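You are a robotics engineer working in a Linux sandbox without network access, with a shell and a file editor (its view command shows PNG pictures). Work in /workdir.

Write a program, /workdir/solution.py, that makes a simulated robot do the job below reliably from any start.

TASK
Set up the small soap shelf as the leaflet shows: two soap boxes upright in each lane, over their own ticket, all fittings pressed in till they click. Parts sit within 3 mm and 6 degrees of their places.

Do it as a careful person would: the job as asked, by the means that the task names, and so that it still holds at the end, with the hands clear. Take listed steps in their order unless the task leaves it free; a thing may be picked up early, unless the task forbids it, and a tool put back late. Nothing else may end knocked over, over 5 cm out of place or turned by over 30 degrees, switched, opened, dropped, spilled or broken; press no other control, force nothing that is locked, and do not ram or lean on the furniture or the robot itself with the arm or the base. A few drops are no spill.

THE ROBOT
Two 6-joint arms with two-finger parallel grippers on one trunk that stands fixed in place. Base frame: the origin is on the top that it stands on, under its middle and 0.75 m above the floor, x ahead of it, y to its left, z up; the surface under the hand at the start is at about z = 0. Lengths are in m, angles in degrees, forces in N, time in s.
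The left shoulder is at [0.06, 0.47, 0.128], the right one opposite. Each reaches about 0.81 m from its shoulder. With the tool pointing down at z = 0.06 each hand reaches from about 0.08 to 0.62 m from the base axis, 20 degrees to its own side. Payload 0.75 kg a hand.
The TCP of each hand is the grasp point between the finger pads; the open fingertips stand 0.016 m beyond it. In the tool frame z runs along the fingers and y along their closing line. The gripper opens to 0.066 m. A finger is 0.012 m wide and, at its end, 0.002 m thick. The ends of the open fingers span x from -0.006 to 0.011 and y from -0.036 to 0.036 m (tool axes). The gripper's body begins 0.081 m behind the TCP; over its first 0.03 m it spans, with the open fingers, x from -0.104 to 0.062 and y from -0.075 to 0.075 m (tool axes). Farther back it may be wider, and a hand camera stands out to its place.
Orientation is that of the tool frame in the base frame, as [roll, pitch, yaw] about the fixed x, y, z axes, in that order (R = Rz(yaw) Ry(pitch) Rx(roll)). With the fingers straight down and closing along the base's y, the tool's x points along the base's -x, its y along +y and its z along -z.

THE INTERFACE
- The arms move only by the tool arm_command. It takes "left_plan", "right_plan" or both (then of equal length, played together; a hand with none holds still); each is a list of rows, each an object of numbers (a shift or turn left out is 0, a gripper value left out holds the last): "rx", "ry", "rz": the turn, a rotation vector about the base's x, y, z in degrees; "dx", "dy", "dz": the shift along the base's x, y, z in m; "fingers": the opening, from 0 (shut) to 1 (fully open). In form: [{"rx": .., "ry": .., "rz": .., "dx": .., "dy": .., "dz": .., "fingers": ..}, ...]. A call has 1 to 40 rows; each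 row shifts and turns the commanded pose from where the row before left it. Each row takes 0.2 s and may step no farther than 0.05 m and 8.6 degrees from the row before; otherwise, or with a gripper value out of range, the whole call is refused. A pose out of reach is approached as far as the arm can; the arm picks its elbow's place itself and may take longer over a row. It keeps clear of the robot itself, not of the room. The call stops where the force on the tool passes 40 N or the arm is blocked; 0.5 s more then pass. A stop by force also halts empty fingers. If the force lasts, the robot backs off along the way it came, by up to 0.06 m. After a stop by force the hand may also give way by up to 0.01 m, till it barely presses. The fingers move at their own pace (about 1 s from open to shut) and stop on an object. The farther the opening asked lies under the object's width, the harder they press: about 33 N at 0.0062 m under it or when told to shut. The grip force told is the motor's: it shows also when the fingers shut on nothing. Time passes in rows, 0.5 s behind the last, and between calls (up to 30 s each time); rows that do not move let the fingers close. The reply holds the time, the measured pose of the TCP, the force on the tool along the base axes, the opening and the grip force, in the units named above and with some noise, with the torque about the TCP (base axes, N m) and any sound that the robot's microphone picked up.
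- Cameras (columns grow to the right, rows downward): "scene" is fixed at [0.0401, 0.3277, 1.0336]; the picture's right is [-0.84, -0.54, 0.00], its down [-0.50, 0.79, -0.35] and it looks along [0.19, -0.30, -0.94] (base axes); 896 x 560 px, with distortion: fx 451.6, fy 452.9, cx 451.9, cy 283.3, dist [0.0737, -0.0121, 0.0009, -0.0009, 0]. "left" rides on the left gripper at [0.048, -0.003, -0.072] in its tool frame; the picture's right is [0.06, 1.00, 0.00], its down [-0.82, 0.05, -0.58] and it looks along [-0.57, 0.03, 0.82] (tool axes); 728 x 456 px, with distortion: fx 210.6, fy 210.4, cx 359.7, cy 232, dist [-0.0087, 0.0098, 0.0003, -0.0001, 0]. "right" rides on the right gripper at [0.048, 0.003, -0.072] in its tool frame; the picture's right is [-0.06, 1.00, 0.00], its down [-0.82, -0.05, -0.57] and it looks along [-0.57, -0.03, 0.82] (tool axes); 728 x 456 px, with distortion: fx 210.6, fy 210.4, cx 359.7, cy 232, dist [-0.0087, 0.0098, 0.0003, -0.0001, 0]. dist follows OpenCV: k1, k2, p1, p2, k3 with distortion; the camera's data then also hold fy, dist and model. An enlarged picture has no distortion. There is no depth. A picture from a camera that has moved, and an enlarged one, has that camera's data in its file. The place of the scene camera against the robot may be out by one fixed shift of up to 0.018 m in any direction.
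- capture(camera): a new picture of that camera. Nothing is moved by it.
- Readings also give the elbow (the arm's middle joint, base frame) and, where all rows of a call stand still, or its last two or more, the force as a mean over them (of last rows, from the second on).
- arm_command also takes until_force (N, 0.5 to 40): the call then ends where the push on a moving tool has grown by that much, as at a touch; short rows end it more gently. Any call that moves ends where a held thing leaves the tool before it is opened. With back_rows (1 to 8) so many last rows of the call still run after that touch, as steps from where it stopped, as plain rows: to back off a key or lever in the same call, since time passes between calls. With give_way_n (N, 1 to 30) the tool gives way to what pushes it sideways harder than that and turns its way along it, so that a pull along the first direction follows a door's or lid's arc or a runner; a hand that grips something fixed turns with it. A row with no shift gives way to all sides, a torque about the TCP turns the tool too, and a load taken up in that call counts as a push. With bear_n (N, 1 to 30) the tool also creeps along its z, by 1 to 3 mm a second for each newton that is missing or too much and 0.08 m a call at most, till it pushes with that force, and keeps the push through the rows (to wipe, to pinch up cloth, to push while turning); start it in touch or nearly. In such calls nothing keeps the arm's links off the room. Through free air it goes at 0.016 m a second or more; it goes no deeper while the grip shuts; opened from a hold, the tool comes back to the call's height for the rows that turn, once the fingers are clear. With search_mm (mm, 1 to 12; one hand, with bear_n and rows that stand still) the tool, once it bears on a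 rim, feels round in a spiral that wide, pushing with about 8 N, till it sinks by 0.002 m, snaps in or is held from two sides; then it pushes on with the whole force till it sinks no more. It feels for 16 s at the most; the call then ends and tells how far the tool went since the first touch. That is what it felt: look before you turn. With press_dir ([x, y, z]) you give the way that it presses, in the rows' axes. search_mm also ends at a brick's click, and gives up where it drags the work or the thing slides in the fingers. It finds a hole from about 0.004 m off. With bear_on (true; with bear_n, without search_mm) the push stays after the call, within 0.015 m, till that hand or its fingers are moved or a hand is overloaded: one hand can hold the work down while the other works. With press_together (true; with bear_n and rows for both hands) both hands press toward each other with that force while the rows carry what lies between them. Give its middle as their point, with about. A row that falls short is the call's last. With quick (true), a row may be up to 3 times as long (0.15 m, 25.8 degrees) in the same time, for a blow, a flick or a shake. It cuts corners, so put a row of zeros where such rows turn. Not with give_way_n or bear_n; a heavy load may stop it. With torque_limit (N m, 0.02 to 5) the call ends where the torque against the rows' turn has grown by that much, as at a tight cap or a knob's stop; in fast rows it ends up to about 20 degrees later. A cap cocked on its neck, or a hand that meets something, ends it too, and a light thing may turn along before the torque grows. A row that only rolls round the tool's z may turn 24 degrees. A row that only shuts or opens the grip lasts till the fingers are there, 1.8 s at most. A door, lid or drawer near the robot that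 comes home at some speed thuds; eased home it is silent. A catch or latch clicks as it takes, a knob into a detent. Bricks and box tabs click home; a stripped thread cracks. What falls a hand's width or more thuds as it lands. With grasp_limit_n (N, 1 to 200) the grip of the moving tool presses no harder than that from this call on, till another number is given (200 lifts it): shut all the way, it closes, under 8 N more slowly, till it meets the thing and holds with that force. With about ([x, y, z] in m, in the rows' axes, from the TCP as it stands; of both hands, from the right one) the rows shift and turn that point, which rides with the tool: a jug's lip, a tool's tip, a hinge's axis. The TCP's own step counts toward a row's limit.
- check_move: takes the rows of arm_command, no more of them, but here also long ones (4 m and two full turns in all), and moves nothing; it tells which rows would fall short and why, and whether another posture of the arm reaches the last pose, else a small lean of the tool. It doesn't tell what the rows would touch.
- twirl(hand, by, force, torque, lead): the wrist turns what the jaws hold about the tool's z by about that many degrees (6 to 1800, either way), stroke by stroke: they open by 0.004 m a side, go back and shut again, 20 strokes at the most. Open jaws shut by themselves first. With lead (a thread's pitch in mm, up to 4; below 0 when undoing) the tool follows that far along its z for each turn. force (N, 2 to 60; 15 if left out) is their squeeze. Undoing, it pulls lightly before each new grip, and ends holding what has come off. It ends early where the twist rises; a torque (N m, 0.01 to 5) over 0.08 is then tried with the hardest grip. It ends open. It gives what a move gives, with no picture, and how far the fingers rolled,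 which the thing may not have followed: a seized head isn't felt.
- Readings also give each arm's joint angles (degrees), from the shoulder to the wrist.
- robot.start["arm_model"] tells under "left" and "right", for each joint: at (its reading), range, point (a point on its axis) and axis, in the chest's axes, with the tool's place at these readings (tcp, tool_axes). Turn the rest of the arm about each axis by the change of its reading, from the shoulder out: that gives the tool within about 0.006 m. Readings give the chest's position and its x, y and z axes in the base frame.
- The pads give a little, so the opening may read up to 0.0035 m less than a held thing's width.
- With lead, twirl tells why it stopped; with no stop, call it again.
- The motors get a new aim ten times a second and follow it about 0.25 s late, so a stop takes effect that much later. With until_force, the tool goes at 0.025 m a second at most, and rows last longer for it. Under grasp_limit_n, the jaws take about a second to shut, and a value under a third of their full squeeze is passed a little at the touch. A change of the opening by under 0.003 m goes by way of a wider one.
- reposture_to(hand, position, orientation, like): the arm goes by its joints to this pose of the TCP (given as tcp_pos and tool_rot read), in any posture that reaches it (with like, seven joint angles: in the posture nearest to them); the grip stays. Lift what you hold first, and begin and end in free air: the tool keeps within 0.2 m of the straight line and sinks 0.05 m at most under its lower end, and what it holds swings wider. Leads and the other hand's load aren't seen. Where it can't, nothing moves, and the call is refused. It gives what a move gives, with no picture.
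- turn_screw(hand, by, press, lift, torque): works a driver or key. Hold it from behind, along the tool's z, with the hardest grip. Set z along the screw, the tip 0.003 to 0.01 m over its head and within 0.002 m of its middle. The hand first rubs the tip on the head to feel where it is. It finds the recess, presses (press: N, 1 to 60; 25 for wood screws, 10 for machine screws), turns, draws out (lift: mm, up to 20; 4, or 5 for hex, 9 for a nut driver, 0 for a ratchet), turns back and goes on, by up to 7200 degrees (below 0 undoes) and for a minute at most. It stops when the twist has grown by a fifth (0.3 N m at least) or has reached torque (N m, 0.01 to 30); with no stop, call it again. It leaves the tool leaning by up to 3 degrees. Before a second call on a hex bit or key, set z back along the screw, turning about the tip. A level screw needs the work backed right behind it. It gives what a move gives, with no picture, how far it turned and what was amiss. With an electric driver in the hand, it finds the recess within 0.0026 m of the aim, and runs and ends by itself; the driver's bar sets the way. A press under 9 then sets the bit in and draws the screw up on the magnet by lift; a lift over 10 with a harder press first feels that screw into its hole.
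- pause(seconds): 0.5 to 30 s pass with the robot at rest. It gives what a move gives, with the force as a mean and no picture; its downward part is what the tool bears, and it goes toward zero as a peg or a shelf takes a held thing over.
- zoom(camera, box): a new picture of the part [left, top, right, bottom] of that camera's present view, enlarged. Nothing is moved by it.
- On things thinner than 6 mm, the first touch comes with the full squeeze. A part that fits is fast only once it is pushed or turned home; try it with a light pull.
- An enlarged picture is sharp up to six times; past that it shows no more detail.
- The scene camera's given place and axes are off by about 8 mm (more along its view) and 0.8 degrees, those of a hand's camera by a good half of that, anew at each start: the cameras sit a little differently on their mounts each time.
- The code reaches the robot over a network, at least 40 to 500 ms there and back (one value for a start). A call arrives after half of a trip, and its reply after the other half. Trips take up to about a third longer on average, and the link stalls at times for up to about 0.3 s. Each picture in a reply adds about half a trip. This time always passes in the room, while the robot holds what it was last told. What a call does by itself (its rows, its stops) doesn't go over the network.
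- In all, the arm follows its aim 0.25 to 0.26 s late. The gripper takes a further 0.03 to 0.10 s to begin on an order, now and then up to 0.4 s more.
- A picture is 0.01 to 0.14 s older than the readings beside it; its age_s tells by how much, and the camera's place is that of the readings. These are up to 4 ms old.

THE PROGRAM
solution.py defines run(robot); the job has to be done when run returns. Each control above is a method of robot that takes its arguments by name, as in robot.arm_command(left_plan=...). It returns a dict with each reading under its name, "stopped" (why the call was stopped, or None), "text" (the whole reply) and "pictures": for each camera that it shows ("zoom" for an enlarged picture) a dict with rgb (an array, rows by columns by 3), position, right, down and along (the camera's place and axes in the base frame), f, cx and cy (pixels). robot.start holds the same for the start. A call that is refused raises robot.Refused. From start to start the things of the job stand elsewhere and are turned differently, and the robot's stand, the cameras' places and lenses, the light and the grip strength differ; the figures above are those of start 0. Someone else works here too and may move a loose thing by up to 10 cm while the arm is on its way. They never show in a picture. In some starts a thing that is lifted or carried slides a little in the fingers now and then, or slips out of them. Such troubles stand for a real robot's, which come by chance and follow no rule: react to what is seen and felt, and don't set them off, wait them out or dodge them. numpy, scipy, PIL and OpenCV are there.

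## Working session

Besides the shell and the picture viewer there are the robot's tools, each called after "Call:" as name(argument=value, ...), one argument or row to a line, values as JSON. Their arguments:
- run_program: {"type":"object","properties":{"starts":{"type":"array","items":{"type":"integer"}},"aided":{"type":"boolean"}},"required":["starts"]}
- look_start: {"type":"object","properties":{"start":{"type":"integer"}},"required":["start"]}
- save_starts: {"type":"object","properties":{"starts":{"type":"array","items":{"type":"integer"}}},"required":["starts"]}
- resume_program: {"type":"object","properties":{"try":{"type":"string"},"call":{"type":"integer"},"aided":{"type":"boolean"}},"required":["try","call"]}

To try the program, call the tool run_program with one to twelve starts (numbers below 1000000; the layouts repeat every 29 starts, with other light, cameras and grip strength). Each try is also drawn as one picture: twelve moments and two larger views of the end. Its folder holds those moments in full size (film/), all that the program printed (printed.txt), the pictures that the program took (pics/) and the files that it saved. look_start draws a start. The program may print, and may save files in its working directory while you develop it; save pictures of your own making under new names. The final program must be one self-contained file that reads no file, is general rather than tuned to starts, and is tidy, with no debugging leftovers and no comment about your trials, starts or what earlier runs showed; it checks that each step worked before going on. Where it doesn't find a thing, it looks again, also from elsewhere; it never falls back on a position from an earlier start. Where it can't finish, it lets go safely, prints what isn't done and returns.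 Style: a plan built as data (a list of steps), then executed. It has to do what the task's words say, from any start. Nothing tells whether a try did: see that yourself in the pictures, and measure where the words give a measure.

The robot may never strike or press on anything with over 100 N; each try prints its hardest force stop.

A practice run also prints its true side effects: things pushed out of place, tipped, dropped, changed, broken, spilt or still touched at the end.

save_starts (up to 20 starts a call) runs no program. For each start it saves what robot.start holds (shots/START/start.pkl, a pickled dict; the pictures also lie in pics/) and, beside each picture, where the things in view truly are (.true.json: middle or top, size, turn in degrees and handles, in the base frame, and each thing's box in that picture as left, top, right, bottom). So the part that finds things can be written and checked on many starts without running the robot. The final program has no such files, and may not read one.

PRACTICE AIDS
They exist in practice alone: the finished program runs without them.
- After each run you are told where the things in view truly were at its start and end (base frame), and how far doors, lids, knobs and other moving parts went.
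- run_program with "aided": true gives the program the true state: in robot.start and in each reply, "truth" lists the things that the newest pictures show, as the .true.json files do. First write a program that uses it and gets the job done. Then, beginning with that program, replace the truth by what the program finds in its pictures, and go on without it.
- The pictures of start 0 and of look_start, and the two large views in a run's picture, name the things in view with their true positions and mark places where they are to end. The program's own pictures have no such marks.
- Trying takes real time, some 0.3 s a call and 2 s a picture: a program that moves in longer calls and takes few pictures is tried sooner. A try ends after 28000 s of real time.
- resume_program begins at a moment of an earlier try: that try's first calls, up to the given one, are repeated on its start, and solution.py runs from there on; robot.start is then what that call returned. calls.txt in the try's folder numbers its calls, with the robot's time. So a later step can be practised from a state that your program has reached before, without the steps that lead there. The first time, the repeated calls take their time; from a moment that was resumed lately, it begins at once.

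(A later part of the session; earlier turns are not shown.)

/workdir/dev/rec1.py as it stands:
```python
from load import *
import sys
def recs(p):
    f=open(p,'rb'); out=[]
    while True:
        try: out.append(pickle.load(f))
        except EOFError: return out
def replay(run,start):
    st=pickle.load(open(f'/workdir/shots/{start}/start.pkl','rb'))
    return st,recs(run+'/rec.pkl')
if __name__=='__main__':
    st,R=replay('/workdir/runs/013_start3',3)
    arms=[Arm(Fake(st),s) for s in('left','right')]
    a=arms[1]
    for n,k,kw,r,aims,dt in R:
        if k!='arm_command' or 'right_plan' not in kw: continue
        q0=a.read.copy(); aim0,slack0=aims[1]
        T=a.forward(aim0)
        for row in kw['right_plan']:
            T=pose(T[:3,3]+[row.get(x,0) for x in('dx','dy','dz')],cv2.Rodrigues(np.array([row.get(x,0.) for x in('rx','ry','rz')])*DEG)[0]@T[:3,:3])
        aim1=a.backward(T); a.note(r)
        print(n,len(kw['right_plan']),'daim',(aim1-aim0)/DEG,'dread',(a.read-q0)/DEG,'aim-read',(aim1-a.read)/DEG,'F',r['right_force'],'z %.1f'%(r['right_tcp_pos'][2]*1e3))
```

```bash
cd /workdir; cat src/h_plan.py
```

```text
# ---------------------------------------------------------------- choosing how to move a part

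CARRY = 0.12                # height of the fingertips, and of what they hold, on the way
TILTS = np.r_[-90:-20:10, -20:20:5, 20:91:10]
ASIDE = np.array([(0, 0)] + [spot for far in (8, 16, 28, 42) for spot in arc((0, 0), far, 0, 315, 8)]) * MM


@dataclass(frozen=True, eq=False)
class Hold:
    grip: Grip
    tool: np.ndarray        # the tool's pose in the part's frame
    cost: float = 0.0
    leeway: float = 0.0     # how much of the margins it may use up


@dataclass
class Move:
    arm: Arm
    thing: Thing
    hold: Hold
    take: list              # the tool's poses from above the part down to it
    opening: float          # of the fingers on that way
    way: list               # the part's poses from above its goal down to it
    step: Step = None       # what it completes; none for a stop on the table


@functools.lru_cache(None)
def holds(kind):
    """All the ways to hold a part with nothing but the pads touching it."""
    found = []
    for grip, sign, tilt in itertools.product(kind.grips, (1, -1), TILTS):
        closing = np.eye(3)[grip.axis] * sign
        axes = np.c_[np.cross(closing, grip.along), closing, grip.along] @ rot_y(tilt * DEG)
        tool = pose(np.array(grip.tips) * MM - axes @ TIPS, axes)
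        shut, opened = (gap((gripper(opening), tool), (kind.shape, np.eye(4)), 5 * MM)
                        for opening in (grip.width + 4, grip.width + 10))
        if shut > 0.9 * MM:
            eye = apply(tool, CAMERA)
            too_near = np.mean(np.linalg.norm(kind.shape.outline(eye)[0] - eye, axis=1) < NEAREST)
            found.append(Hold(grip, tool, grip.cost + 2 * (1 - opened / (5 * MM)) ** 2 + 6 * too_near ** 2))
    return found


def suits(hold, rest):
    """Whether a hold comes from above, and clear of the table, when the part lies like this."""
    tool = rest @ hold.tool
    return tool[2, 2] < -0.55 and apply(tool, gripper(hold.grip.opening).corners)[:, 2].min() > 2 * MM


@functools.lru_cache(None)
def stages(kind):
    """The ways to lie from which a part can be stood up: each with the number of moves that this
    takes, and the holds for the first of them."""
    found, left = [(kind.shape.rests[0], 0, [])], kind.shape.rests[1:]
    for moves in (1, 2):
        useful = [hold for hold in holds(kind) if any(suits(hold, rest) for rest, *_ in found)]
        for rest in left:
            if onward := [hold for hold in useful if suits(hold, rest)]:
                found.append((rest, moves, onward))
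        left = [rest for rest in left if not any(rest is stage[0] for stage in found)]
    return found


def way_down(kind, placed):
    """The poses of a part on its way down to the table."""
    top = np.ptp(apply(placed, kind.shape.corners)[:, 2])
    return [raised(placed, height) for height in (max(top - 8 * MM, 40 * MM), 20 * MM, 8 * MM, 0)]


def rise(kind, placed, hold):
    """How far the fingers must rise from a hold to be well above the part."""
    top = apply(placed, kind.shape.corners)[:, 2].max()
    return max(top + 18 * MM - apply(placed @ hold.tool, TIPS)[2], 45 * MM)


def rising(kind, placed, hold, up=(0, 0, 1)):
    return [shifted(placed, np.multiply(up, far)) for far in (rise(kind, placed, hold) / up[2], 20 * MM, 0)]


def strain(arm, tool, fine=True):
    """How awkward a pose is for an arm; infinite out of reach. A stretched arm is poor at fine work."""
    slant = math.degrees(math.acos(min(-tool[2, 2], 1)))
    if slant > 62:
        return np.inf
    q = arm.backward(tool)
    spare = arm.spare(q) / DEG
    if spare < 1.5:
        return np.inf
    return ((slant / 32) ** 2 + max(1 - spare / 14, 0) ** 2 * 2 + (q[5] / np.pi) ** 2 * 0.3
            + fine * (max(62 - q[2] / DEG, 0) / 14) ** 2)


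def within_reach(arm, placed, tool):
    """A part's pose, leant towards the shoulder if the arm that holds it needs that."""
    across = np.cross((0, 0, 1), unit((arm.shoulder - placed[:3, 3]) * (1, 1, 0)))
    for lean in (0, 4, 8, 12):
        leant = pose(placed[:3, 3], cv2.Rodrigues(across * lean * DEG)[0] @ placed[:3, :3])
        if arm.backward(leant @ tool)[2] > LOWEST[2] + 12 * DEG:
            break
    return leant


def squeeze(world, arm, tools, opening, ignore, leeway):
    """How cramped some poses are; infinite where one of them touches."""
    least = 8 * MM
    for tool in tools:
        least = min(least, world.arm_clearance(arm, arm.backward(tool), opening, ignore))
        if least < -leeway:
            return np.inf
    return (1 - least / (8 * MM)) ** 2 * 2


def climb(world, arm, tool, opening, thing=None, held=None):
    """Postures from a pose up to carrying height, as steep as reach and room allow; none if it is shut in."""
    lowest = apply(tool, TIPS)[2] if held is None else apply(tool @ held, thing.kind.shape.corners)[:, 2].min()
    path, height = [arm.backward(tool)], max(CARRY - lowest, 0)
    needed = min(world.arm_clearance(arm, path[0], opening, thing, held), 0) - 0.1 * MM
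    count = int(np.ceil(height / (25 * MM)))
    for _ in range(count):
        for aside in ASIDE:
            higher = shifted(tool, (*aside, height / count))
            q = arm.backward(higher)
            if arm.spare(q) > DEG and world.arm_clearance(arm, q, opening, thing, held) > needed:
                break
        else:
            return None
        path, tool = path + [q], higher
    return path


class Option:
    """A hold at one end of a move. Whether it has room is worked out only when asked."""

    def __init__(self, world, arm, thing, hold, way, opening, extra=0.0):
        self.world, self.arm, self.thing, self.hold = world, arm, thing, hold
        self.way, self.opening = way, opening
        tool = way[-1] @ hold.tool
        self.strain = strain(arm, tool)
        if self.strain < np.inf:
            self.way = [within_reach(arm, way[0], hold.tool), *way[1:]]
            self.strain = max(self.strain, *(strain(arm, stop @ hold.tool, False) for stop in self.way[:2]))
            self.strain += hold.cost / 2 + extra + 1.5 * sum(
                np.less(apart(tool, mishap), (25 * MM, 14 * DEG)).all() for mishap in world.mishaps)

    def cost(self):
        tools = [stop @ self.hold.tool for stop in self.way[::-1]]
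        cost = self.strain + squeeze(self.world, self.arm, tools, self.opening, self.thing, self.hold.leeway)
        free = cost < np.inf and climb(self.world, self.arm, tools[-1], self.opening, self.thing,
                                       inverse(self.hold.tool))
        return cost if free else np.inf


def take_options(world, arms, thing, placed):
    """Ways to take a part; where they are poor, also with the fingers leaning, which tip it a little."""
    options, top = [], apply(placed, thing.kind.shape.corners)[:, 2].max()
    for leans in ((0,), (-8, 8), (-16, 16)):
        for arm, hold, lean in itertools.product(arms, holds(thing.kind), leans):
            grip = hold.grip
            tips, axis = np.array(grip.tips) * MM, np.cross(placed[2, :3], np.eye(3)[grip.axis])
            tipped = placed @ pose(tips) @ from_twist(np.r_[0, 0, 0, axis * lean * DEG]) @ pose(-tips)
            opening = grip.opening + 2 * round((top - apply(placed, tips)[2]) / MM * abs(lean) * DEG)
            up = unit((0, 0, 1) - placed[:3, grip.axis] * placed[2, grip.axis])
            if (tipped @ hold.tool)[2, 2] < -0.4 and up[2] > 0.6 and opening <= FULL_OPENING:
                options.append(Option(world, arm, thing, hold, rising(thing.kind, tipped, hold, up), opening,
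                                      abs(lean) / 6))
        options = [option for option in options if option.strain < np.inf]
        if cheapest([[option] for option in options], 2.5)[1]:
            break
    return options


def seat_options(world, arms, thing, step, choice):
    turns = [np.eye(4)] + [flat(0, 0, np.pi)] * thing.kind.two_faced
    options = (Option(world, arm, thing, hold, [world.base @ step.seat @ stop @ turn for stop in step.way],
                      step.opening(hold.grip))
               for arm in arms for hold in choice for turn in turns)
    return [option for option in options if option.strain < np.inf]


def pairs(takes, puts):
    """The moves that use one arm and one hold at both ends."""
    by_hold = {}
    for put in puts:
        by_hold.setdefault((put.arm, put.hold), []).append(put)
    return [(take, put) for take in takes for put in by_hold.get((take.arm, take.hold), ())]


def cheapest(chains, limit=np.inf):
    """The chain of options that costs least, with its cost."""
    best = (limit, None)
    for bound, chain in sorted(((sum(o.strain for o in chain), chain) for chain in chains),
                               key=lambda item: item[0]):
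        if bound >= best[0]:
            break
        for option in chain:
            bound += option.cost - option.strain
            if bound >= best[0]:
                break
        else:
            best = (bound, chain)
    return best


def free_places(world, thing):
    """Where on the table a thing could stand, each with how crowded it is there."""
    spots = np.array(list(itertools.product(np.arange(0.14, 0.6, 0.04), np.arange(-0.38, 0.4, 0.04), [0])))
    room = np.full(len(spots), 0.09)
    for shape, placed in world.fixed + [other.body for other in world.things if other is not thing]:
        room = np.minimum(room, shape.distance(apply(inverse(placed), spots + (0, 0, CELL))))
    return [(flat(x, y, yaw * DEG), (0.09 - free) * 20)
            for (x, y, _), free in zip(spots, room) if free > 0.03 for yaw in range(0, 360, 30)]


def best_of(options, count, limit):
    chosen = []
    for option in sorted(options, key=lambda option: option.strain):
        if len(chosen) < count and option.strain < limit and option.cost < limit:
            chosen.append(option)
    return chosen


def stop_over(world, later, thing, takes, rest, onward, limit, keep_off):
    """The cheapest move to the table after which one of the onward holds can take the part later on."""
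    ranked = []
    for spot, crowding in free_places(world, thing) if takes and onward else ():
        if keep_off is None or np.linalg.norm(spot[:3, 3] - keep_off) > 0.17:
            placed = spot @ rest
            first = min(take.cost + strain(take.arm, placed @ take.hold.tool) for take in takes)
            if first < limit:
                second = min(cost + strain(arm, placed @ hold.tool) for arm, hold, cost in onward)
                ranked.append((crowding + first + second, crowding, placed))
    best = (limit, None)
    for rank, (bound, crowding, placed) in enumerate(sorted(ranked, key=lambda item: item[0])[:600]):
        if bound >= best[0] - 0.3 or (best[1] and rank > 60):
            break
        if world.clearance((thing.kind.shape, raised(placed, MM)), thing, table=False) < 12 * MM:
            continue
        down = way_down(thing.kind, placed)
        first, chain = cheapest(pairs(takes, [
            Option(world, take.arm, thing, take.hold, down, take.hold.grip.opening, crowding)
            for take in takes]), best[0])
        if chain:
            second, goes_on = cheapest(
                ([Option(later, arm, thing, hold, rising(thing.kind, placed, hold), hold.grip.opening, cost)]
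                 for arm, hold, cost in onward), best[0] - first)
            if goes_on:
                best = (first + second, as_move(*chain))
    return best


def relay(world, later, arms, thing, step, limit, keep_off=None):
    """The cheapest move to a stop on the table from which a part can later go to its place.

    A fallen part that cannot be stood up at once is turned part of the way."""
    takes, best = take_options(world, arms, thing, thing.pose), (limit, None)
    for rest, moves, choice in stages(thing.kind)[:1 if thing.upright else None]:
        if moves:
            onward = [(arm, hold, 5 * moves) for arm in arms for hold in choice]
        else:
            onward = [(arm, put.hold, put.cost) for arm in arms for put in best_of(
                seat_options(later, [arm], thing, step, holds(thing.kind)), 5, limit)]
        fitting = best_of([take for take in takes if suits(take.hold, rest)], 14, limit)
        best = min(best, stop_over(world, later, thing, fitting, rest, onward, best[0], keep_off),
                   key=lambda found: found[0])
    return best


def as_move(take, put, step=None):
    return Move(take.arm, take.thing, take.hold, [stop @ take.hold.tool for stop in take.way],
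                take.opening, put.way, step)


def easiest_take(world, arms, thing):
    return cheapest([option] for option in take_options(world, arms, thing, thing.pose))[0]


def fetching(world, arms, thing, limit, keep_off=None):
    """A move that brings a part to where it is easy to take when its turn comes."""
    step, later = world.at_turn_of(thing.kind)
    return relay(world, later, arms, thing, step, limit, keep_off)[1]


def early_move(world, arms):
    """A move for a part that the shelf would hem in before its turn, if there is one."""
    for thing in world.loose:
        then = easiest_take(world.at_turn_of(thing.kind)[1], arms, thing)
        if then > 4 and then > easiest_take(world, arms, thing) + 2:
            move = fetching(world, arms, thing, 20)
            if move:
                return move


def next_move(world, arms, step):
    """The best move towards a step: straight to its place, to a stop on the table, or making room."""
    parts = [thing for thing in world.loose if thing.kind is step.kind]
    parts = [thing for thing in parts if gap(thing.body, (BASE, world.base)) < 3 * MM
             or thing.middle[2] > 0.055 or not thing.upright] or parts
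    cost, chain = cheapest([pair for thing in parts if thing.upright for pair in pairs(
        take_options(world, arms, thing, thing.pose), seat_options(world, arms, thing, step, holds(step.kind)))])
    move = chain and as_move(*chain, step)
    for thing in parts:
        if cost > 4:
            longer, first = relay(world, world, arms, thing, step, min(cost - 2, 20))
            if first:
                cost, move = longer + 2, first
    for thing in parts:
        for other in sorted(world.loose, key=lambda other: np.linalg.norm(other.middle - thing.middle))[1:5]:
            if not move and easiest_take(
                    world.having([t for t in world.things if t is not other]), arms, thing) < np.inf:
                move = fetching(world, arms, other, 20, thing.middle)
    if not move:
        raise Trouble(f"no {step.kind.name} can be brought to its place")
    return move


def tipped_for(hold, kind, rest, angle):
    """A way to lie, tipped up on an edge so that the fingers point more steeply down."""
    axis = unit(np.cross((rest @ hold.tool)[:3, 2], (0, 0, -1)))
    placed = from_twist(np.r_[0, 0, 0, axis * angle]) @ rest
    return raised(placed, -apply(placed, kind.shape.corners)[:, 2].min())


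def ways_on(world, load, step):
    """The way for a part that is in the hand already: to a step's place, or else to the table.

    If it sits so crookedly that it cannot be laid flat, it is set down on an edge."""
    arm, thing, kind = load.arm, load.thing, load.thing.kind
    hold = Hold(load.grip, inverse(load.pose), leeway=1.5 * MM)
    if step:
        _, chain = cheapest([option] for option in seat_options(world, [arm], thing, step, [hold]))
        if chain:
            return chain[0].way, step
    for angle in np.arange(0, 70, 10) * DEG:
        rests = [(tipped_for(hold, kind, rest, angle), moves) for rest, moves, _ in stages(kind)]
        places = [(spot @ rest, crowding + 5 * moves) for rest, moves in rests if suits(hold, rest)
                  for spot, crowding in free_places(world, thing)]
        _, chain = cheapest(
            [Option(world, arm, thing, hold, way_down(kind, placed), load.grip.opening, cost)]
            for placed, cost in places + load.stop_over
            if world.clearance((kind.shape, raised(placed, MM)), thing, table=False) > 12 * MM)
        if chain:
            return chain[0].way, None
    raise Trouble(f"there is no room to set the {kind.name} down")


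def route(world, arm, start, goal, opening, thing=None, held=None):
    """Postures that lead from one to another clear of everything, as directly as can be."""
    def room(path):
        least = 0.02
        for a, b in zip(path, path[1:]):
            for q in np.linspace(a, b, int(np.abs((b - a) * (2, 2, 2, 1, 1, 0.5)).max() / (6 * DEG)) + 2)[1:-1]:
                least = min(least, world.arm_clearance(arm, q, opening, thing, held))
        return least

    def drawn_in(q):
        return np.r_[q[0], PARKED[1:5], q[5]]

    middle = (start + goal) / 2
    paths = [[start, goal], [start, arm.backward(raised(arm.forward(middle), 0.04)), goal],
             [start, middle - (12 * DEG, 0, 0, 0, 0, 0), goal],
             [start, drawn_in(middle), goal], [start, drawn_in(start), drawn_in(goal), goal]]
    rooms = []
    for path in paths:
        rooms.append(room(path) if min(map(arm.spare, path[1:-1]), default=1) > 0 else -1)
        if rooms[-1] > 8 * MM:
            break
    if max(rooms) < min(world.arm_clearance(arm, start, opening, thing, held), 0) - 4 * MM:
        raise NoWay(f"no free way for the {arm.side} arm")
    return paths[int(np.argmax(rooms))][1:]


def vantages(world, arm, target, count, besides=()):
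    """Some postures, unlike each other and those besides, from which the camera sees a point."""
    found = []
    for yaw, tilt, lean, side, far in itertools.product(
            range(0, 360, 24), (-30, -15, 0, 20), (-15, 0, 15), (-0.6, 0, 0.6), (0.24, 0.3)):
        axes = pointing_down(yaw * DEG, tilt * DEG, lean * DEG)
        tool = pose(target - axes @ apply(arm.mount, unit(np.array([side, -0.55, 1])) * far), axes)
        if tool[2, 3] > CARRY + 0.03 and arm.spare(q := arm.backward(tool)) > 5 * DEG:
            found.append(q)
    chosen = []
    while found and len(chosen) < count:
        others = np.array([*besides, *chosen] or [PARKED])
        unlike = np.linalg.norm((np.array(found)[:, None] - others) * (2, 2, 2, 2, 2, 0.6), axis=2).min(1)
        q = found.pop(int(unlike.argmax()))
        if world.arm_clearance(arm, q, FULL_OPENING) > 15 * MM:
            chosen.append(q)
    return sorted(chosen, key=lambda q: q[5])
```

```bash
cd /workdir; cat src/i_job.py
```

```text
# ---------------------------------------------------------------- the work

# Postures from which each hand looks over its half of the table: waist, radius, tilt and roll.
SWEEP = [(75, 0.38, 5, 0), (42, 0.42, 15, 0), (20, 0.41, 18, 0), (0, 0.40, 20, 0), (14, 0.45, 0, -90),
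         (5, 0.38, 5, -90), (8, 0.28, 0, -90), (15, 0.36, 10, 0), (45, 0.31, 0, 0), (88, 0.31, 0, 0),
         (90, 0.32, 0, 165), (55, 0.33, 0, 165), (15, 0.35, 0, 165)]


@dataclass
class Load:
    arm: Arm
    thing: Thing
    grip: Grip
    pose: np.ndarray        # of the part in the tool's frame
    stop_over: list         # the place on the table that it is bound for, if any, with what that is worth
    chances: int = 4        # how often it may still be offered to its place before it is gripped anew


def centred(held, grip):
    """A part's pose in the hand, moved to where the shut fingers keep it."""
    return shifted(held, (0, -apply(held, np.array(grip.tips) * MM)[1], 0))


class Job:
    def __init__(self, robot):
        self.arms = [Arm(robot, side) for side in ("left", "right")]
        for arm in self.arms:
            arm.gains = white_balance(robot.start["pictures"][arm.side]["rgb"])
        self.world = World()
        self.busy = self.arms[0]    # the arm that worked last
        self.focus = None           # where to look after some trouble
        self.attempt = []           # the tool's pose that is being tried, if any
        self.load = None
        self.retreat = None         # in a tight place: the pose to go back to, and how wide to open
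        self.done = []

    # getting about

    def travel(self, arm, tool, opening=None):
        """Rise, cross over and come down to a pose; the other arm makes room first."""
        for other in self.arms:
            if other is not arm:
                self.park(other)
        self.cross(arm, tool, opening)

    def cross(self, arm, tool, opening=None):
        load = self.load if self.load and self.load.arm is arm else None
        hand = (round(max(arm.opening, opening or 0)), *((load.thing, load.pose) if load else ()))
        up, down = (climb(self.world, arm, end, *hand) for end in (arm.tool, tool))
        if not (up and down):
            raise NoWay(f"no room for the {arm.side} arm above its work")
        arm.go(up[1:] + route(self.world, arm, up[-1], down[-1], *hand) + down[-2::-1], opening)

    def park(self, arm):
        if np.abs(arm.read - PARKED).max() > 8 * DEG:
            self.cross(arm, arm.forward(PARKED + arm.offsets))

    # looking

    def sweep(self):
        views = []
        for arm in self.arms:
            self.park(arm)
        for arm in self.arms:
            for waist, radius, tilt, roll in SWEEP:
                facing = rot_z(arm.sign * waist * DEG)
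                arm.go([arm.posture(pose(arm.shoulder * (1, 1, 0) + facing @ (radius, 0, 0.23),
                                         facing @ rot_y(-tilt * DEG) @ pointing_down(arm.sign * roll * DEG)))],
                       FULL_OPENING)
                views.append(arm.look())
            arm.go([PARKED])
        return views

    def survey(self):
        """Find the base, calibrate both arms by it, then measure all that stands on the table."""
        world, sightings = self.world, []
        for arm in self.arms:
            arm.go([PARKED])
        views = self.sweep()
        world.base = search_base(views)

        def sight(view):
            view.arm.locate(view)
            if (np.linalg.norm(view.pose[:3, 3] - world.base[:3, 3]) < 0.42
                    and len(outline_in(view, base_traces(SLOTS), world.base, ())[0]) > 300):
                known = sum(seen[0].arm is view.arm for seen in sightings)
                fit = locate_base(view, world.base, (36 if known < 4 else 20) * MM)
                if fit.support > 0.7:
                    sightings.append(sighting(view, fit))
                    world.base = calibrate(self.arms, world.base, sightings)

        for view in sorted(views, key=lambda view: np.linalg.norm(view.pose[:3, 3] - world.base[:3, 3])):
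            sight(view)
        for arm in self.arms:
            arm.looked = [view.read + arm.offsets for view, *_ in sightings if view.arm is arm]
            for view in self.look_at(arm, world.base[:3, 3], 6):
                views.append(view)
                sight(view)
            if sum(view.arm is arm for view, *_ in sightings) < 4:
                raise Trouble(f"the {arm.side} hand does not see the base well enough")
        for view in views:
            view.arm.locate(view)
        world.measure_room(views)
        world.things = list(find_things(views, world.fixed, []))
        world.measure_clutter(views)
        self.focus = world.base[:3, 3]

    def take_in(self, views):
        """Forget the loose things that these pictures show to be gone, and add the new ones."""
        world = self.world

        def borne_out(thing, unseen):
            others = [other for other in world.things if other is not thing]
            return agreement(nearest_views(views, thing.middle), thing, others, unseen)

        world.things = [thing for thing in world.things if thing.fitted or borne_out(thing, 1.0) > 0.6]
        world.carve(views)
        for new in find_changes(views, world.fixed, world.things):
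            alike = [thing for thing in world.things if thing.kind is new.kind]
            world.add(new)
            if len(alike) >= new.kind.count:
                world.things.remove(min((thing for thing in alike + [new] if not thing.fitted),
                                        key=lambda thing: borne_out(thing, 0.7)))
        DEV.world(self, views)

    def look_at(self, arm, point, count):
        """Take pictures of a point from some sides that the hand has not seen it from."""
        for q in vantages(self.world, arm, point * (1, 1, 0), count, arm.looked[-12:]):
            arm.looked.append(q)
            try:
                self.travel(arm, arm.forward(q), FULL_OPENING)
            except NoWay:
                continue
            yield arm.look()

    def look_around(self, point):
        """Take in what stands round a point, and look farther while a part is missing."""
        views = []
        for arms, count in (([self.busy], 4), (self.arms, 5), ([], 0)):
            for arm in arms:
                views += self.look_at(arm, point, count)
            if not arms:
                views += self.sweep()
            self.take_in(views)
            if not wanting(self.world.things):
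                return

    def refit(self, view, thing):
        """Fit a thing that rests on something, near where it is thought to be."""
        traces, hiders = thing.kind.traces, self.world.near(thing.middle, thing)
        rise, tilt = (0.6, 0.7) if thing.upright else (2, 3)
        fits = []
        for turn in (0,) if thing.kind.two_faced or not thing.upright else (0, np.pi):
            guess = thing.pose @ flat(0, 0, turn)
            for reach, swing, step in ((21, 12, 3), (6, 3, 1.5)):
                guess = slide_to_edges([view], traces, guess, hiders, reach * MM, swing * DEG, step * MM)
            prior = spread(np.array((8, 8, rise)) * MM, np.array((tilt, tilt, 8)) * DEG, guess[:3, :3])
            fits.append(fit_edges([view], traces, guess, prior, hiders))
        return max(fits, key=lambda fit: fit.support * (fit.count > 20))

    def measure_load(self, view):
        """See how the part sits between the fingers: as it was gripped, unless it clearly has slid."""
        load = self.load
        hiders = self.world.near(view.tool[:3, 3], load.thing, 0.3)

        def fit_from(held, slide, turn):
            prior = spread(np.array((slide, 0.7, slide)) * MM, np.array((1.5, turn, 1.5)) * DEG, held[:3, :3],
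                           apply(inverse(held), TIPS))
            return fit_edges([view], load.thing.kind.traces, view.tool @ held, prior, hiders)

        def merit(fit):
            return fit.count * (1.7 - 0.7 / max(fit.support, 0.01))

        down = unit(view.tool[2, :3] * (-1, 0, -1)) * MM
        broad = load.grip.width > 10        # only then does a slight slide downwards show from above
        fit = fit_from(shifted(load.pose, down * 2), 2.5, 2) if broad else fit_from(load.pose, 0.9, 2)
        for turns, needed in (((0, -8, 8), min(0.8, fit.support + 0.3)), ((-17, 17, -27, 27, -38, 38), 0.94)):
            if fit.support < 0.7:
                slid = max((fit_from(pose(TIPS + down * far, rot_y(turn * DEG)) @ pose(-TIPS) @ load.pose, 2, 4)
                            for far, turn in itertools.product((0, 4.5, 9, -5), turns)), key=merit)
                if merit(slid) > merit(fit) + 0.25 * slid.count and slid.support > needed:
                    fit = slid
        DEV.held(view, load, fit)
        load.pose = inverse(view.tool) @ fit.pose
        load.thing.pose = fit.pose

    def measure_base(self, view):
        """The base's pose as this picture has it, by the empty slots and the fittings."""
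        base = self.world.base
        empty = [step.place[:2] + step.slot for step in PLAN if step.slot and step not in self.done]
        near = self.world.near(base[:3, 3], reach=0.25)
        traces = [outline_in(view, base_traces(empty), base, near)]
        for thing in near:
            if thing.fitted and thing.kind not in BOXES.values():
                point, out, colours = outline_in(view, thing.kind.traces, thing.pose,
                                                 [other for other in near if other is not thing])
                on_base = inverse(base) @ thing.pose
                traces.append((apply(on_base, point), out @ on_base[:3, :3].T, colours))
        prior = spread(0.8 * MM, 0.3 * DEG, about=apply(inverse(base), view.pose[:3, 3]))
        fit = fit_edges([view], lambda eye: traces, base, prior, reaches=(2, 1.2, 0.8))
        DEV.base(view, self, traces, fit)
        return fit.pose if fit.support > 0.45 and fit.count > 30 else base

    # handling

    def follow(self, arm, tool, within, under=0.0):
        """Move carefully to a pose near things, or a little under it, and make sure that nothing was in the way."""
        for _ in range(4):
            arm.go(arm.line(tool), pace=0.015)
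            DEV.moved(arm, tool)
            miss = apply(arm.tool, TIPS) - apply(tool, TIPS)
            if np.linalg.norm(miss[:2]) < within and abs(miss[2] + under / 2) < within + 0.8 * MM + under / 2:
                return
            if miss[2] > 3.5 * MM and arm.force[2] > 7:
                raise Trouble("the hand has met something on its way down")
        if np.linalg.norm(miss) > 5 * MM:
            raise Trouble("something is in the way of the hand")

    def pick(self, move):
        arm, thing, grip = move.arm, move.thing, move.hold.grip
        self.busy, self.focus = arm, thing.middle
        self.travel(arm, move.take[0], FULL_OPENING)
        view = arm.look()
        fit = self.refit(view, thing)
        DEV.seen(view, self, thing, fit)
        shift, turn = apart(thing.pose, fit.pose)
        change, thing.pose = fit.pose @ inverse(thing.pose), fit.pose
        if fit.support < 0.55 or shift > 12 * MM or turn > 12 * DEG:
            if fit.support < 0.7:
                self.world.things.remove(thing)
            raise Trouble(f"the {thing.kind.name} is not where it was")
        hover, tool = change @ move.take[0], change @ move.take[-1]
        self.attempt = [tool]
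        arm.go(arm.line(hover), move.opening, pace=0.02)
        self.retreat, up = (hover, move.opening), unit((move.take[1] - move.take[2])[:3, 3])
        for height, within in ((24, 3), (9, 2.5), (0, 1.8)):
            self.follow(arm, shifted(tool, up * height * MM), within * MM)
        arm.set_fingers(0)
        DEV.gripped(arm, grip)
        if not grip.least < arm.opening < grip.width + 1.5 + (move.opening - grip.opening) * 0.6:
            raise Trouble(f"the fingers did not close on the {thing.kind.name}")
        held = centred(inverse(arm.tool) @ tool @ inverse(move.hold.tool), grip)
        self.load = Load(arm, thing, grip, held, [] if move.step else [(move.way[-1], -2)])
        if arm.opening > grip.width + 1:
            self.load.chances = 0
            raise Trouble(f"the {thing.kind.name} sits askew between the fingers")
        self.back_off(arm)
        self.attempt = []

    def back_off(self, arm):
        """Leave a tight place the way that the hand came in."""
        if self.retreat:
            (tool, _), self.retreat = self.retreat, None
            first = shifted(arm.tool, (tool[:3, 3] - arm.tool[:3, 3]) * (0, 0, 0.45))
            arm.go(arm.line(first, tool), pace=0.012)

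    def put(self, way, step):
        """Set the load down along a way: on the shelf, or without a step on the table."""
        load = self.load
        arm, thing = load.arm, load.thing
        load.chances -= 1
        self.travel(arm, way[0] @ inverse(load.pose))
        view, planned = arm.look(), load.pose
        self.measure_load(view)
        shift, turn = apart(planned @ pose(thing.kind.shape.middle), load.pose @ pose(thing.kind.shape.middle))
        if shift > 5 * MM or turn > 5 * DEG:
            load.chances *= turn < 12 * DEG
            raise Trouble(f"the {thing.kind.name} has slid in the fingers")
        change = self.measure_base(view) @ inverse(self.world.base) if step else np.eye(4)
        tools = [change @ stop @ inverse(load.pose) for stop in way]
        opening = step.opening(load.grip) if step else load.grip.opening
        self.retreat, self.attempt = (tools[0], opening), tools[-1:]
        for tool in tools[1:-1]:
            self.follow(arm, tool, (1.3 if step else 3) * MM, 1.4 * MM)
        if step and step.slot:
            self.press(arm, tools[-1])
        elif step:
            self.stand(arm, tools, step)
        else:
            self.lower(arm, tools[-1], 12 * MM)
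        arm.release(opening)
        DEV.moved(arm, tools[-1], 'released')
        self.load, self.retreat, thing.pose, self.focus = None, None, way[-1], way[-1][:3, 3]
        hold = Hold(load.grip, inverse(load.pose))
        up = thing.pose[:3, 2] if step else np.array([0, 0, 1.0])
        entry = within_reach(arm, shifted(thing.pose, up * rise(thing.kind, thing.pose, hold)), hold.tool)
        arm.go(arm.line(shifted(arm.tool, (way[1] - way[-1])[:3, 3]), entry @ hold.tool), pace=0.012)
        if step:
            thing.pose = self.world.base @ step.seat
            if step.pull:
                self.draw_up(arm, tools[-1][:3, :3], [change @ thing.pose @ stop for stop in step.pull])
            self.confirm(arm, thing, step)
        self.attempt = []
        if max(rest[2, :3] @ thing.pose[2, :3] for rest in thing.kind.shape.rests) < math.cos(5 * DEG):
            self.world.things.remove(thing)
            raise Trouble(f"the {thing.kind.name} had to be set down on an edge")

    def draw_up(self, arm, axes, stops):
        """Pull a box with the lower finger of the open hand, while the other passes over it."""
        arm.set_fingers(FULL_OPENING)
        self.retreat = (arm.tool, FULL_OPENING)
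        tip = TIPS - (0, np.sign(axes[2, 1]) * FULL_OPENING / 2 * MM, 0)
        try:
            for stop in stops:
                self.follow(arm, pose(stop[:3, 3] - axes @ tip, axes), 1.3 * MM)
        except Trouble as trouble:
            print(f"While drawing a box up: {trouble}.")
            arm.relax()
        self.back_off(arm)

    def stand(self, arm, tools, step):
        """Lower a box on to the deck, and again if it lands beside its place."""
        for within in (0.8, 1.0, 1.2, 1.5, np.inf):
            self.lower(arm, tools[-1], 5 * MM)
            across, along = (apply(arm.tool, TIPS) - apply(tools[-1], TIPS)) @ self.world.base[:3, :2] / MM
            if math.hypot(across, along * (0.4 if step.pull else 1)) < within:
                return
            DEV.log("    again")
            for tool in tools[-3:-1]:
                self.follow(arm, tool, 1.3 * MM, 1.4 * MM)

    def lower(self, arm, tool, within):
        """Bring a part down until it stands."""
        arm.go(arm.line(raised(tool, -MM)), pace=0.008, touching=True)
        DEV.moved(arm, tool)
        for force in (1.5, 3, 4.5):
            height, pressed = arm.tool[2, 3], arm.force[2] > 10
            if not pressed:
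                arm.push(tool, force)
            DEV.moved(arm, tool)
            if pressed or height - MM < arm.tool[2, 3] < tool[2, 3] + 2.5 * MM:
                break
        if apart(arm.tool, tool)[0] > within:
            raise Trouble(f"the {self.load.thing.kind.name} does not come down as it should")
        arm.relax(1.0)
        DEV.moved(arm, tool)

    def press(self, arm, tool):
        """Push a fitting home until it clicks."""
        load, arm.clicks = self.load, []
        name = load.thing.kind.name
        enough = 17 if load.thing.kind in TICKETS.values() else 9       # a ticket is a tight fit
        sideways = min(55 / load.grip.tips[2], 3)                       # more would turn it in the fingers
        wiggles, force = [0.7 * sideways, sideways], 2
        arm.go(arm.line(tool), pace=0.008, touching=True)
        DEV.moved(arm, tool)
        for _ in range(10):
            miss = apply(arm.tool, TIPS) - apply(tool, TIPS)
            aside, high = np.linalg.norm(miss[:2]) / MM, miss[2] / MM
            if arm.clicked or arm.force[2] > 25:
                break
            if aside > 5 or high < -7:
                raise Trouble(f"the {name} gives way instead of going in")
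            if wiggles and 2.5 < high < 8.5 and arm.force[2] > enough:
                arm.wiggle(wiggles.pop(0))
                DEV.log("    wiggle")
            elif high > 5 and (arm.force[2] > enough + 5 or aside > 3):
                break
            else:
                arm.push(tool, force)
                force += 4
            DEV.moved(arm, tool)
        if not arm.clicked:
            if high > DECK - SEAT + 1:      # higher than the rim can hold it: it hangs lower than it seemed
                load.pose = centred(shifted(load.pose, -arm.tool[2, :3] * (high - DECK + SEAT + 1) * MM), load.grip)
            raise Trouble(f"the {name} has met the rim of its slot" if high > 5 else f"the {name} does not click")
        arm.relax(2.5)
        DEV.moved(arm, tool)

    def confirm(self, arm, thing, step):
        """A fitting must not have popped out again; a box must be seen to stand in its place."""
        if step.slot and not arm.clicked:
            raise Trouble(f"the {thing.kind.name} has popped out again")
        if not step.slot:
            arm.set_fingers(FULL_OPENING)
            view, others = arm.look(), self.world.near(thing.middle, thing)
            seen = max(agreement([view], Thing(thing.kind, thing.pose @ flat(0, back * MM)), others)
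                       for back in (0, 4, 8))
            DEV.check(view, self, thing, seen)
            if seen < 0.55:
                raise Trouble(f"the {thing.kind.name} does not stand in its place")
        thing.fitted = True
        self.done.append(step)

    def get_clear(self):
        """Stop pushing, notice a lost load, and leave any tight place."""
        arm = self.busy
        arm.relax()
        if self.load and arm.opening < self.load.grip.least:
            self.world.things.remove(self.load.thing)
            self.load, self.focus = None, apply(arm.tool, TIPS)
        if not self.load:
            arm.set_fingers(self.retreat[1] if self.retreat else FULL_OPENING)
        self.back_off(arm)

    def recover(self):
        self.get_clear()
        if not self.load:
            self.look_around(self.focus)

    def advance(self, step):
        """Make one move towards a step."""
        load = self.load
        if load:
            goes_on = load.thing.kind is step.kind and not load.stop_over and load.chances > 0
            self.put(*ways_on(self.world, load, step if goes_on else None))
        else:
            self.focus = min((thing.middle for thing in self.world.loose if thing.kind is step.kind),
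                             key=lambda middle: np.linalg.norm(middle - self.focus), default=self.focus)
            move = step is PLAN[0] and early_move(self.world, self.arms)
            move = move or next_move(self.world, self.arms, step)
            DEV.move(self, step, move)
            self.pick(move)
            self.put(move.way, move.step)

    def carry_out(self, step):
        troubles, shaken = 0, False
        for _ in range(20):
            try:
                if shaken:
                    self.recover()
                shaken = False
                self.advance(step)
            except Trouble as trouble:
                print(f"At {step}: {trouble}.")
                DEV.trouble(self, trouble)
                self.world.mishaps += self.attempt
                self.attempt, troubles, shaken = [], troubles + 1, True
            if step in self.done:
                return
            if troubles > 9:
                break
        raise Trouble(f"{step} could not be placed")

    def inspect(self):
        """Look the shelf over; a step whose part is not seen in its place is not done."""
        views = list(self.look_at(self.busy, self.world.base[:3, 3], 3))
        for step in PLAN:
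            *others, part = sorted(self.world.things, key=lambda thing: -np.linalg.norm(
                (self.world.base @ step.seat - thing.pose)[:3, 3]))
            DEV.log('  inspect', step, round(agreement(views, part, others, 1.0), 2))
            if agreement(views, part, others, 1.0) < (0.2 if step.slot else 0.35):
                self.done.remove(step)

    def let_go(self):
        """Set down what is still held, and bring both hands clear."""
        for _ in range(3):
            try:
                self.get_clear()
                if self.load:
                    self.put(*ways_on(self.world, self.load, None))
                for arm in self.arms:
                    self.park(arm)
                return
            except Trouble as trouble:
                print(f"While letting go: {trouble}.")


def run(robot):
    job = Job(robot)
    try:
        job.survey()
        for step in PLAN:
            job.carry_out(step)
        job.inspect()
    except (Trouble, robot.Refused) as trouble:
        print(f"Giving up: {trouble}.")
    job.let_go()
    for step in PLAN:
        if step not in job.done:
            print(f"Not done: {step}.")
    print(f"{len(job.done)} of {len(PLAN)} parts are in place.")
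```

```bash
cd /workdir; cat dev/w.py; ls runs/047_start67 | head -50; tail -60 runs/047_start67/log.txt
```

```text
from rec1 import *
from devtools import *
def state(path,start):
    st=pickle.load(open(f'/workdir/shots/{start}/start.pkl','rb'))
    class F: 
        Refused=Exception
        def __init__(s): s.start=st
    import os; cwd=os.getcwd(); os.chdir('/tmp'); job=restore(F(),os.path.join(cwd,path),0); os.chdir(cwd); return job
def why(W,arm,q,op,ign=None):
    tool=arm.forward(q); o=[]
    for nm,shape in(('fingers',fingers(op)),*((f'body{i}',Shape([b],5*MM)) for i,b in enumerate(BODY))):
      for (n,b),m in zip(list(zip(('room','stand','base'),W.fixed))+[(t.kind.name,t.body) for t in W.things if t is not ign],[10,8,1]+[1 if t.fitted else 4 for t in W.things if t is not ign]):
        g=gap((shape,tool),b)
        if g<(m+2)*MM: o.append((nm,n,round(g/MM)))
    elbow,corner=arm.elbow(q); wrist = tool[:3, 3] - tool[:3, 2] * HAND
    l1=np.linspace(arm.shoulder, elbow, 10); l2=np.linspace(elbow, wrist + unit(elbow - wrist) * 0.105, 8)
    for n,g in(('upper',gripper(op).nearest(apply(inverse(tool),l1),.1)-.025),('fore',gripper(op).nearest(apply(inverse(tool),l2),.1)-.025),('elbow',W.room.nearest(np.r_[l1,l2,[corner]],.1)-.045),('clutter',gripper(op).nearest(apply(inverse(tool),W.clutter),.1)-.006),('table',apply(tool,gripper(op).corners)[:,2].min()-.002)):
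        if g<.002: o.append((n,round(g/MM)))
    return o
def explain(W,opts,k=8):
    for o in sorted(opts,key=lambda o:o.strain)[:k]: print('  ',o.arm.side,o.hold.grip.tips,round(o.strain,1),round(o.cost,1),slant(o.way[-1]@o.hold.tool),[why(W,o.arm,o.arm.backward(w@o.hold.tool),o.opening,o.thing) for w in (o.way[-1],o.way[0])])
def pic_of(run):
    """call number -> picture number"""
    caps=[r[0] for r in recs(run+'/rec.pkl') if r[1]=='capture']
    nums=sorted({int(os.path.basename(f).split('_')[0]) for f in glob.glob(run+'/pics/*.png')}-{0})
    return dict(zip(caps,nums[-len(caps):]))
def cmap(W,box=(.2,.8,-.75,-.2),s=1500):
    "top view of the clutter's heights: x up, y left"
    x0,x1,y0,y1=box; img=np.zeros((int((x1-x0)*s),int((y1-y0)*s),3),'u1'); P=lambda p:(int((y1-p[1])*s),int((x1-p[0])*s))
    for c in W.clutter[np.argsort(W.clutter[:,2])]:
        a=np.array(P(c)); cv2.rectangle(img,a-3,a+3,cv2.applyColorMap(np.uint8([[c[2]/.15*255]]),cv2.COLORMAP_JET)[0,0].tolist(),-1)
    for o in W.things: cv2.polylines(img,[cv2.convexHull(np.int32([P(p) for p in apply(o.pose,o.kind.shape.corners)]))],True,(255,255,255),1)
    for k in np.arange(0,.9,.1):
        cv2.putText(img,'%.1f'%k,(2,P((k,0))[1]),0,.4,(255,255,255)); cv2.putText(img,'%.1f'%-k,(P((0,-k))[0],12),0,.4,(255,255,255))
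    return img
calls.txt
film
film.png
held110.pkl
held126.pkl
held143.pkl
held160.pkl
held177.pkl
held194.pkl
held211.pkl
held229.pkl
held269.pkl
held287.pkl
held314.pkl
held348.pkl
held366.pkl
held395.pkl
held413.pkl
held444.pkl
held489.pkl
held506.pkl
held92.pkl
log.txt
pics
printed.txt
rec.pkl
solution.py
state100.pkl
state116.pkl
state133.pkl
state150.pkl
state167.pkl
state184.pkl
state200.pkl
state218.pkl
state246.pkl
state259.pkl
state276.pkl
state304.pkl
state337.pkl
state355.pkl
state384.pkl
state402.pkl
state431.pkl
state479.pkl
state496.pkl
state81.pkl
v01a.jpg
v01b.jpg
v02a.jpg
    at [0.6 0.8 2.8] [0.6 -0.3 0.3] F [1.7 1.0 2.4] 
    at [1.0 -1.1 0.9] [-0.2 -0.1 -0.2] F [-4.6 -5.2 -0.4] 
    at [-0.0 -0.6 -1.3] [0.1 0.1 -0.2] F [1.2 1.1 2.6] 
    at [-0.3 0.4 -0.6] [-0.2 0.2 0.1] F [4.7 6.8 -0.4] 
    at [-0.4 1.2 -0.3] [0.0 0.1 0.1] F [4.6 6.1 0.0] 
    at [0.0 -1.7 -0.1] [0.6 -0.5 -0.0] F [-0.3 0.4 -3.1] 
    at [0.4 0.4 2.3] [0.2 -0.1 0.0] F [-4.0 -4.3 -1.3] 
    at [-0.6 -0.1 0.6] [-0.1 0.2 0.0] F [0.9 1.2 2.0] 
  check 0.77 | true-mine [-1.4 1.6 0.0] yaw 0.0 tilt 0 vs 0.0
#19 call 479 t=914 the back stop at -84, 44.4 mm on the base left final from [359.5 360.9 28.0] tips (0, 7.5, 29) slant 0/0
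  seen 1.00 191 [-0.0 -0.0 -0.1 -0.3 0.1 -1.1] | true-mine [-0.1 0.7 0.1] yaw -0.4 tilt 0 vs 0.3
    at [0.2 0.3 -0.1] [0.1 0.1 0.2] F [-0.1 0.5 2.6] 
    at [-0.0 -0.1 0.1] [-0.0 0.1 -0.2] F [-1.5 1.0 1.8] 
    at [0.1 -0.6 -0.0] [-0.2 -0.4 -0.2] F [-0.5 0.5 2.7] 
  gripped 3.0 of 4 F 20.7
  held 0.96 130 [0.1 -0.4 -0.8 -0.1 -0.1 -0.5] open 3.0 | true-mine [-1.0 0.1 0.9] yaw 0.5 tilt 0 vs 0.2
  base 0.78 330 [-0.0 -0.8 -1.1 -0.1 -0.0 -0.0]
    at [0.5 -0.1 0.4] [-0.1 0.1 -0.1] F [-0.2 1.1 2.1] 
    at [-0.0 0.2 -2.0] [0.0 0.1 -0.0] F [4.7 5.8 -0.8] 
    at [0.9 0.4 5.3] [0.5 -0.2 -0.0] F [-0.5 -0.2 9.8] 
    >> call 493 arm_command  : snap
    wiggle
    at [0.8 -0.6 1.0] [0.1 -0.2 0.3] F [0.1 2.5 4.1] 
    at [0.1 -0.1 0.1] [0.1 -0.2 0.3] F [-0.3 3.7 5.1] 
    at [-0.2 -0.4 0.1] [0.0 -0.2 0.3] F [1.2 1.6 -0.9] released
#20 call 496 t=945 the back stop at 0, 44.4 mm on the base left final from [596.3 618.8 28.0] tips (0, 7.5, 29) slant 5/5
  seen 0.99 187 [-0.6 -0.6 -0.2 -0.2 0.1 -1.4] | true-mine [-0.2 -0.1 0.2] yaw -0.1 tilt 0 vs 0.2
    at [1.0 -0.2 1.3] [0.0 -0.3 0.2] F [-0.2 1.8 1.9] 
    at [0.2 0.4 0.7] [-0.0 -0.2 0.1] F [-0.0 1.8 1.3] 
    at [-0.7 -0.4 -0.8] [0.2 0.1 -0.1] F [-0.1 1.8 2.5] 
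  gripped 3.0 of 4 F 20.6
  held 0.97 123 [0.2 -0.5 -1.0 -0.2 -0.2 -0.4] open 3.0 | true-mine [0.2 0.6 1.7] yaw 0.6 tilt 0 vs 0.4
  base 0.72 353 [-0.5 -0.5 -0.9 -0.1 0.1 0.1]
    at [-0.8 0.8 1.7] [-0.1 0.1 -0.2] F [0.4 1.5 2.1] 
    at [-0.9 -0.4 -1.2] [0.1 0.2 -0.1] F [4.9 6.4 -0.6] 
    at [0.8 0.3 4.7] [0.5 -0.5 0.2] F [-0.5 -2.0 6.7] 
    at [0.1 -1.0 0.9] [0.0 -0.2 0.1] F [2.1 2.7 4.0] 
    >> call 511 arm_command  : snap
    at [0.3 -0.5 -0.1] [0.0 -0.2 0.2] F [2.9 3.3 5.7] 
    at [0.4 -0.4 -0.1] [0.0 -0.3 0.2] F [1.9 3.4 3.6] 
    at [0.5 -0.4 -0.0] [0.0 -0.3 0.2] F [0.8 1.0 -1.1] released
  TROUBLE at call 514: no back stop can be brought to its place; open 14.1 tips [448.3 171.9 87.0]
  world: wanting [] []
  TROUBLE at call 524: no back stop can be brought to its place; open 65.9 tips [564.3 509.1 170.0]
  world: wanting [] []
  TROUBLE at call 534: no back stop can be brought to its place; open 65.9 tips [610.6 452.9 184.3]
  world: wanting [] []
  TROUBLE at call 544: no back stop can be brought to its place; open 65.9 tips [573.2 481.2 157.8]
  world: wanting [] []
  TROUBLE at call 554: no back stop can be brought to its place; open 65.9 tips [632.3 485.1 190.2]
  world: wanting [] []
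  TROUBLE at call 564: no back stop can be brought to its place; open 65.9 tips [553.2 448.6 165.2]
  world: wanting [] []
  TROUBLE at call 574: no back stop can be brought to its place; open 65.9 tips [569.2 377.5 160.1]
  world: wanting [] []
  TROUBLE at call 584: no back stop can be brought to its place; open 65.9 tips [572.9 480.0 160.4]
  world: wanting [] []
  TROUBLE at call 594: no back stop can be brought to its place; open 65.9 tips [632.7 485.3 190.0]
  world: wanting [] []
  TROUBLE at call 604: no back stop can be brought to its place; open 65.9 tips [563.4 509.1 170.3]
```

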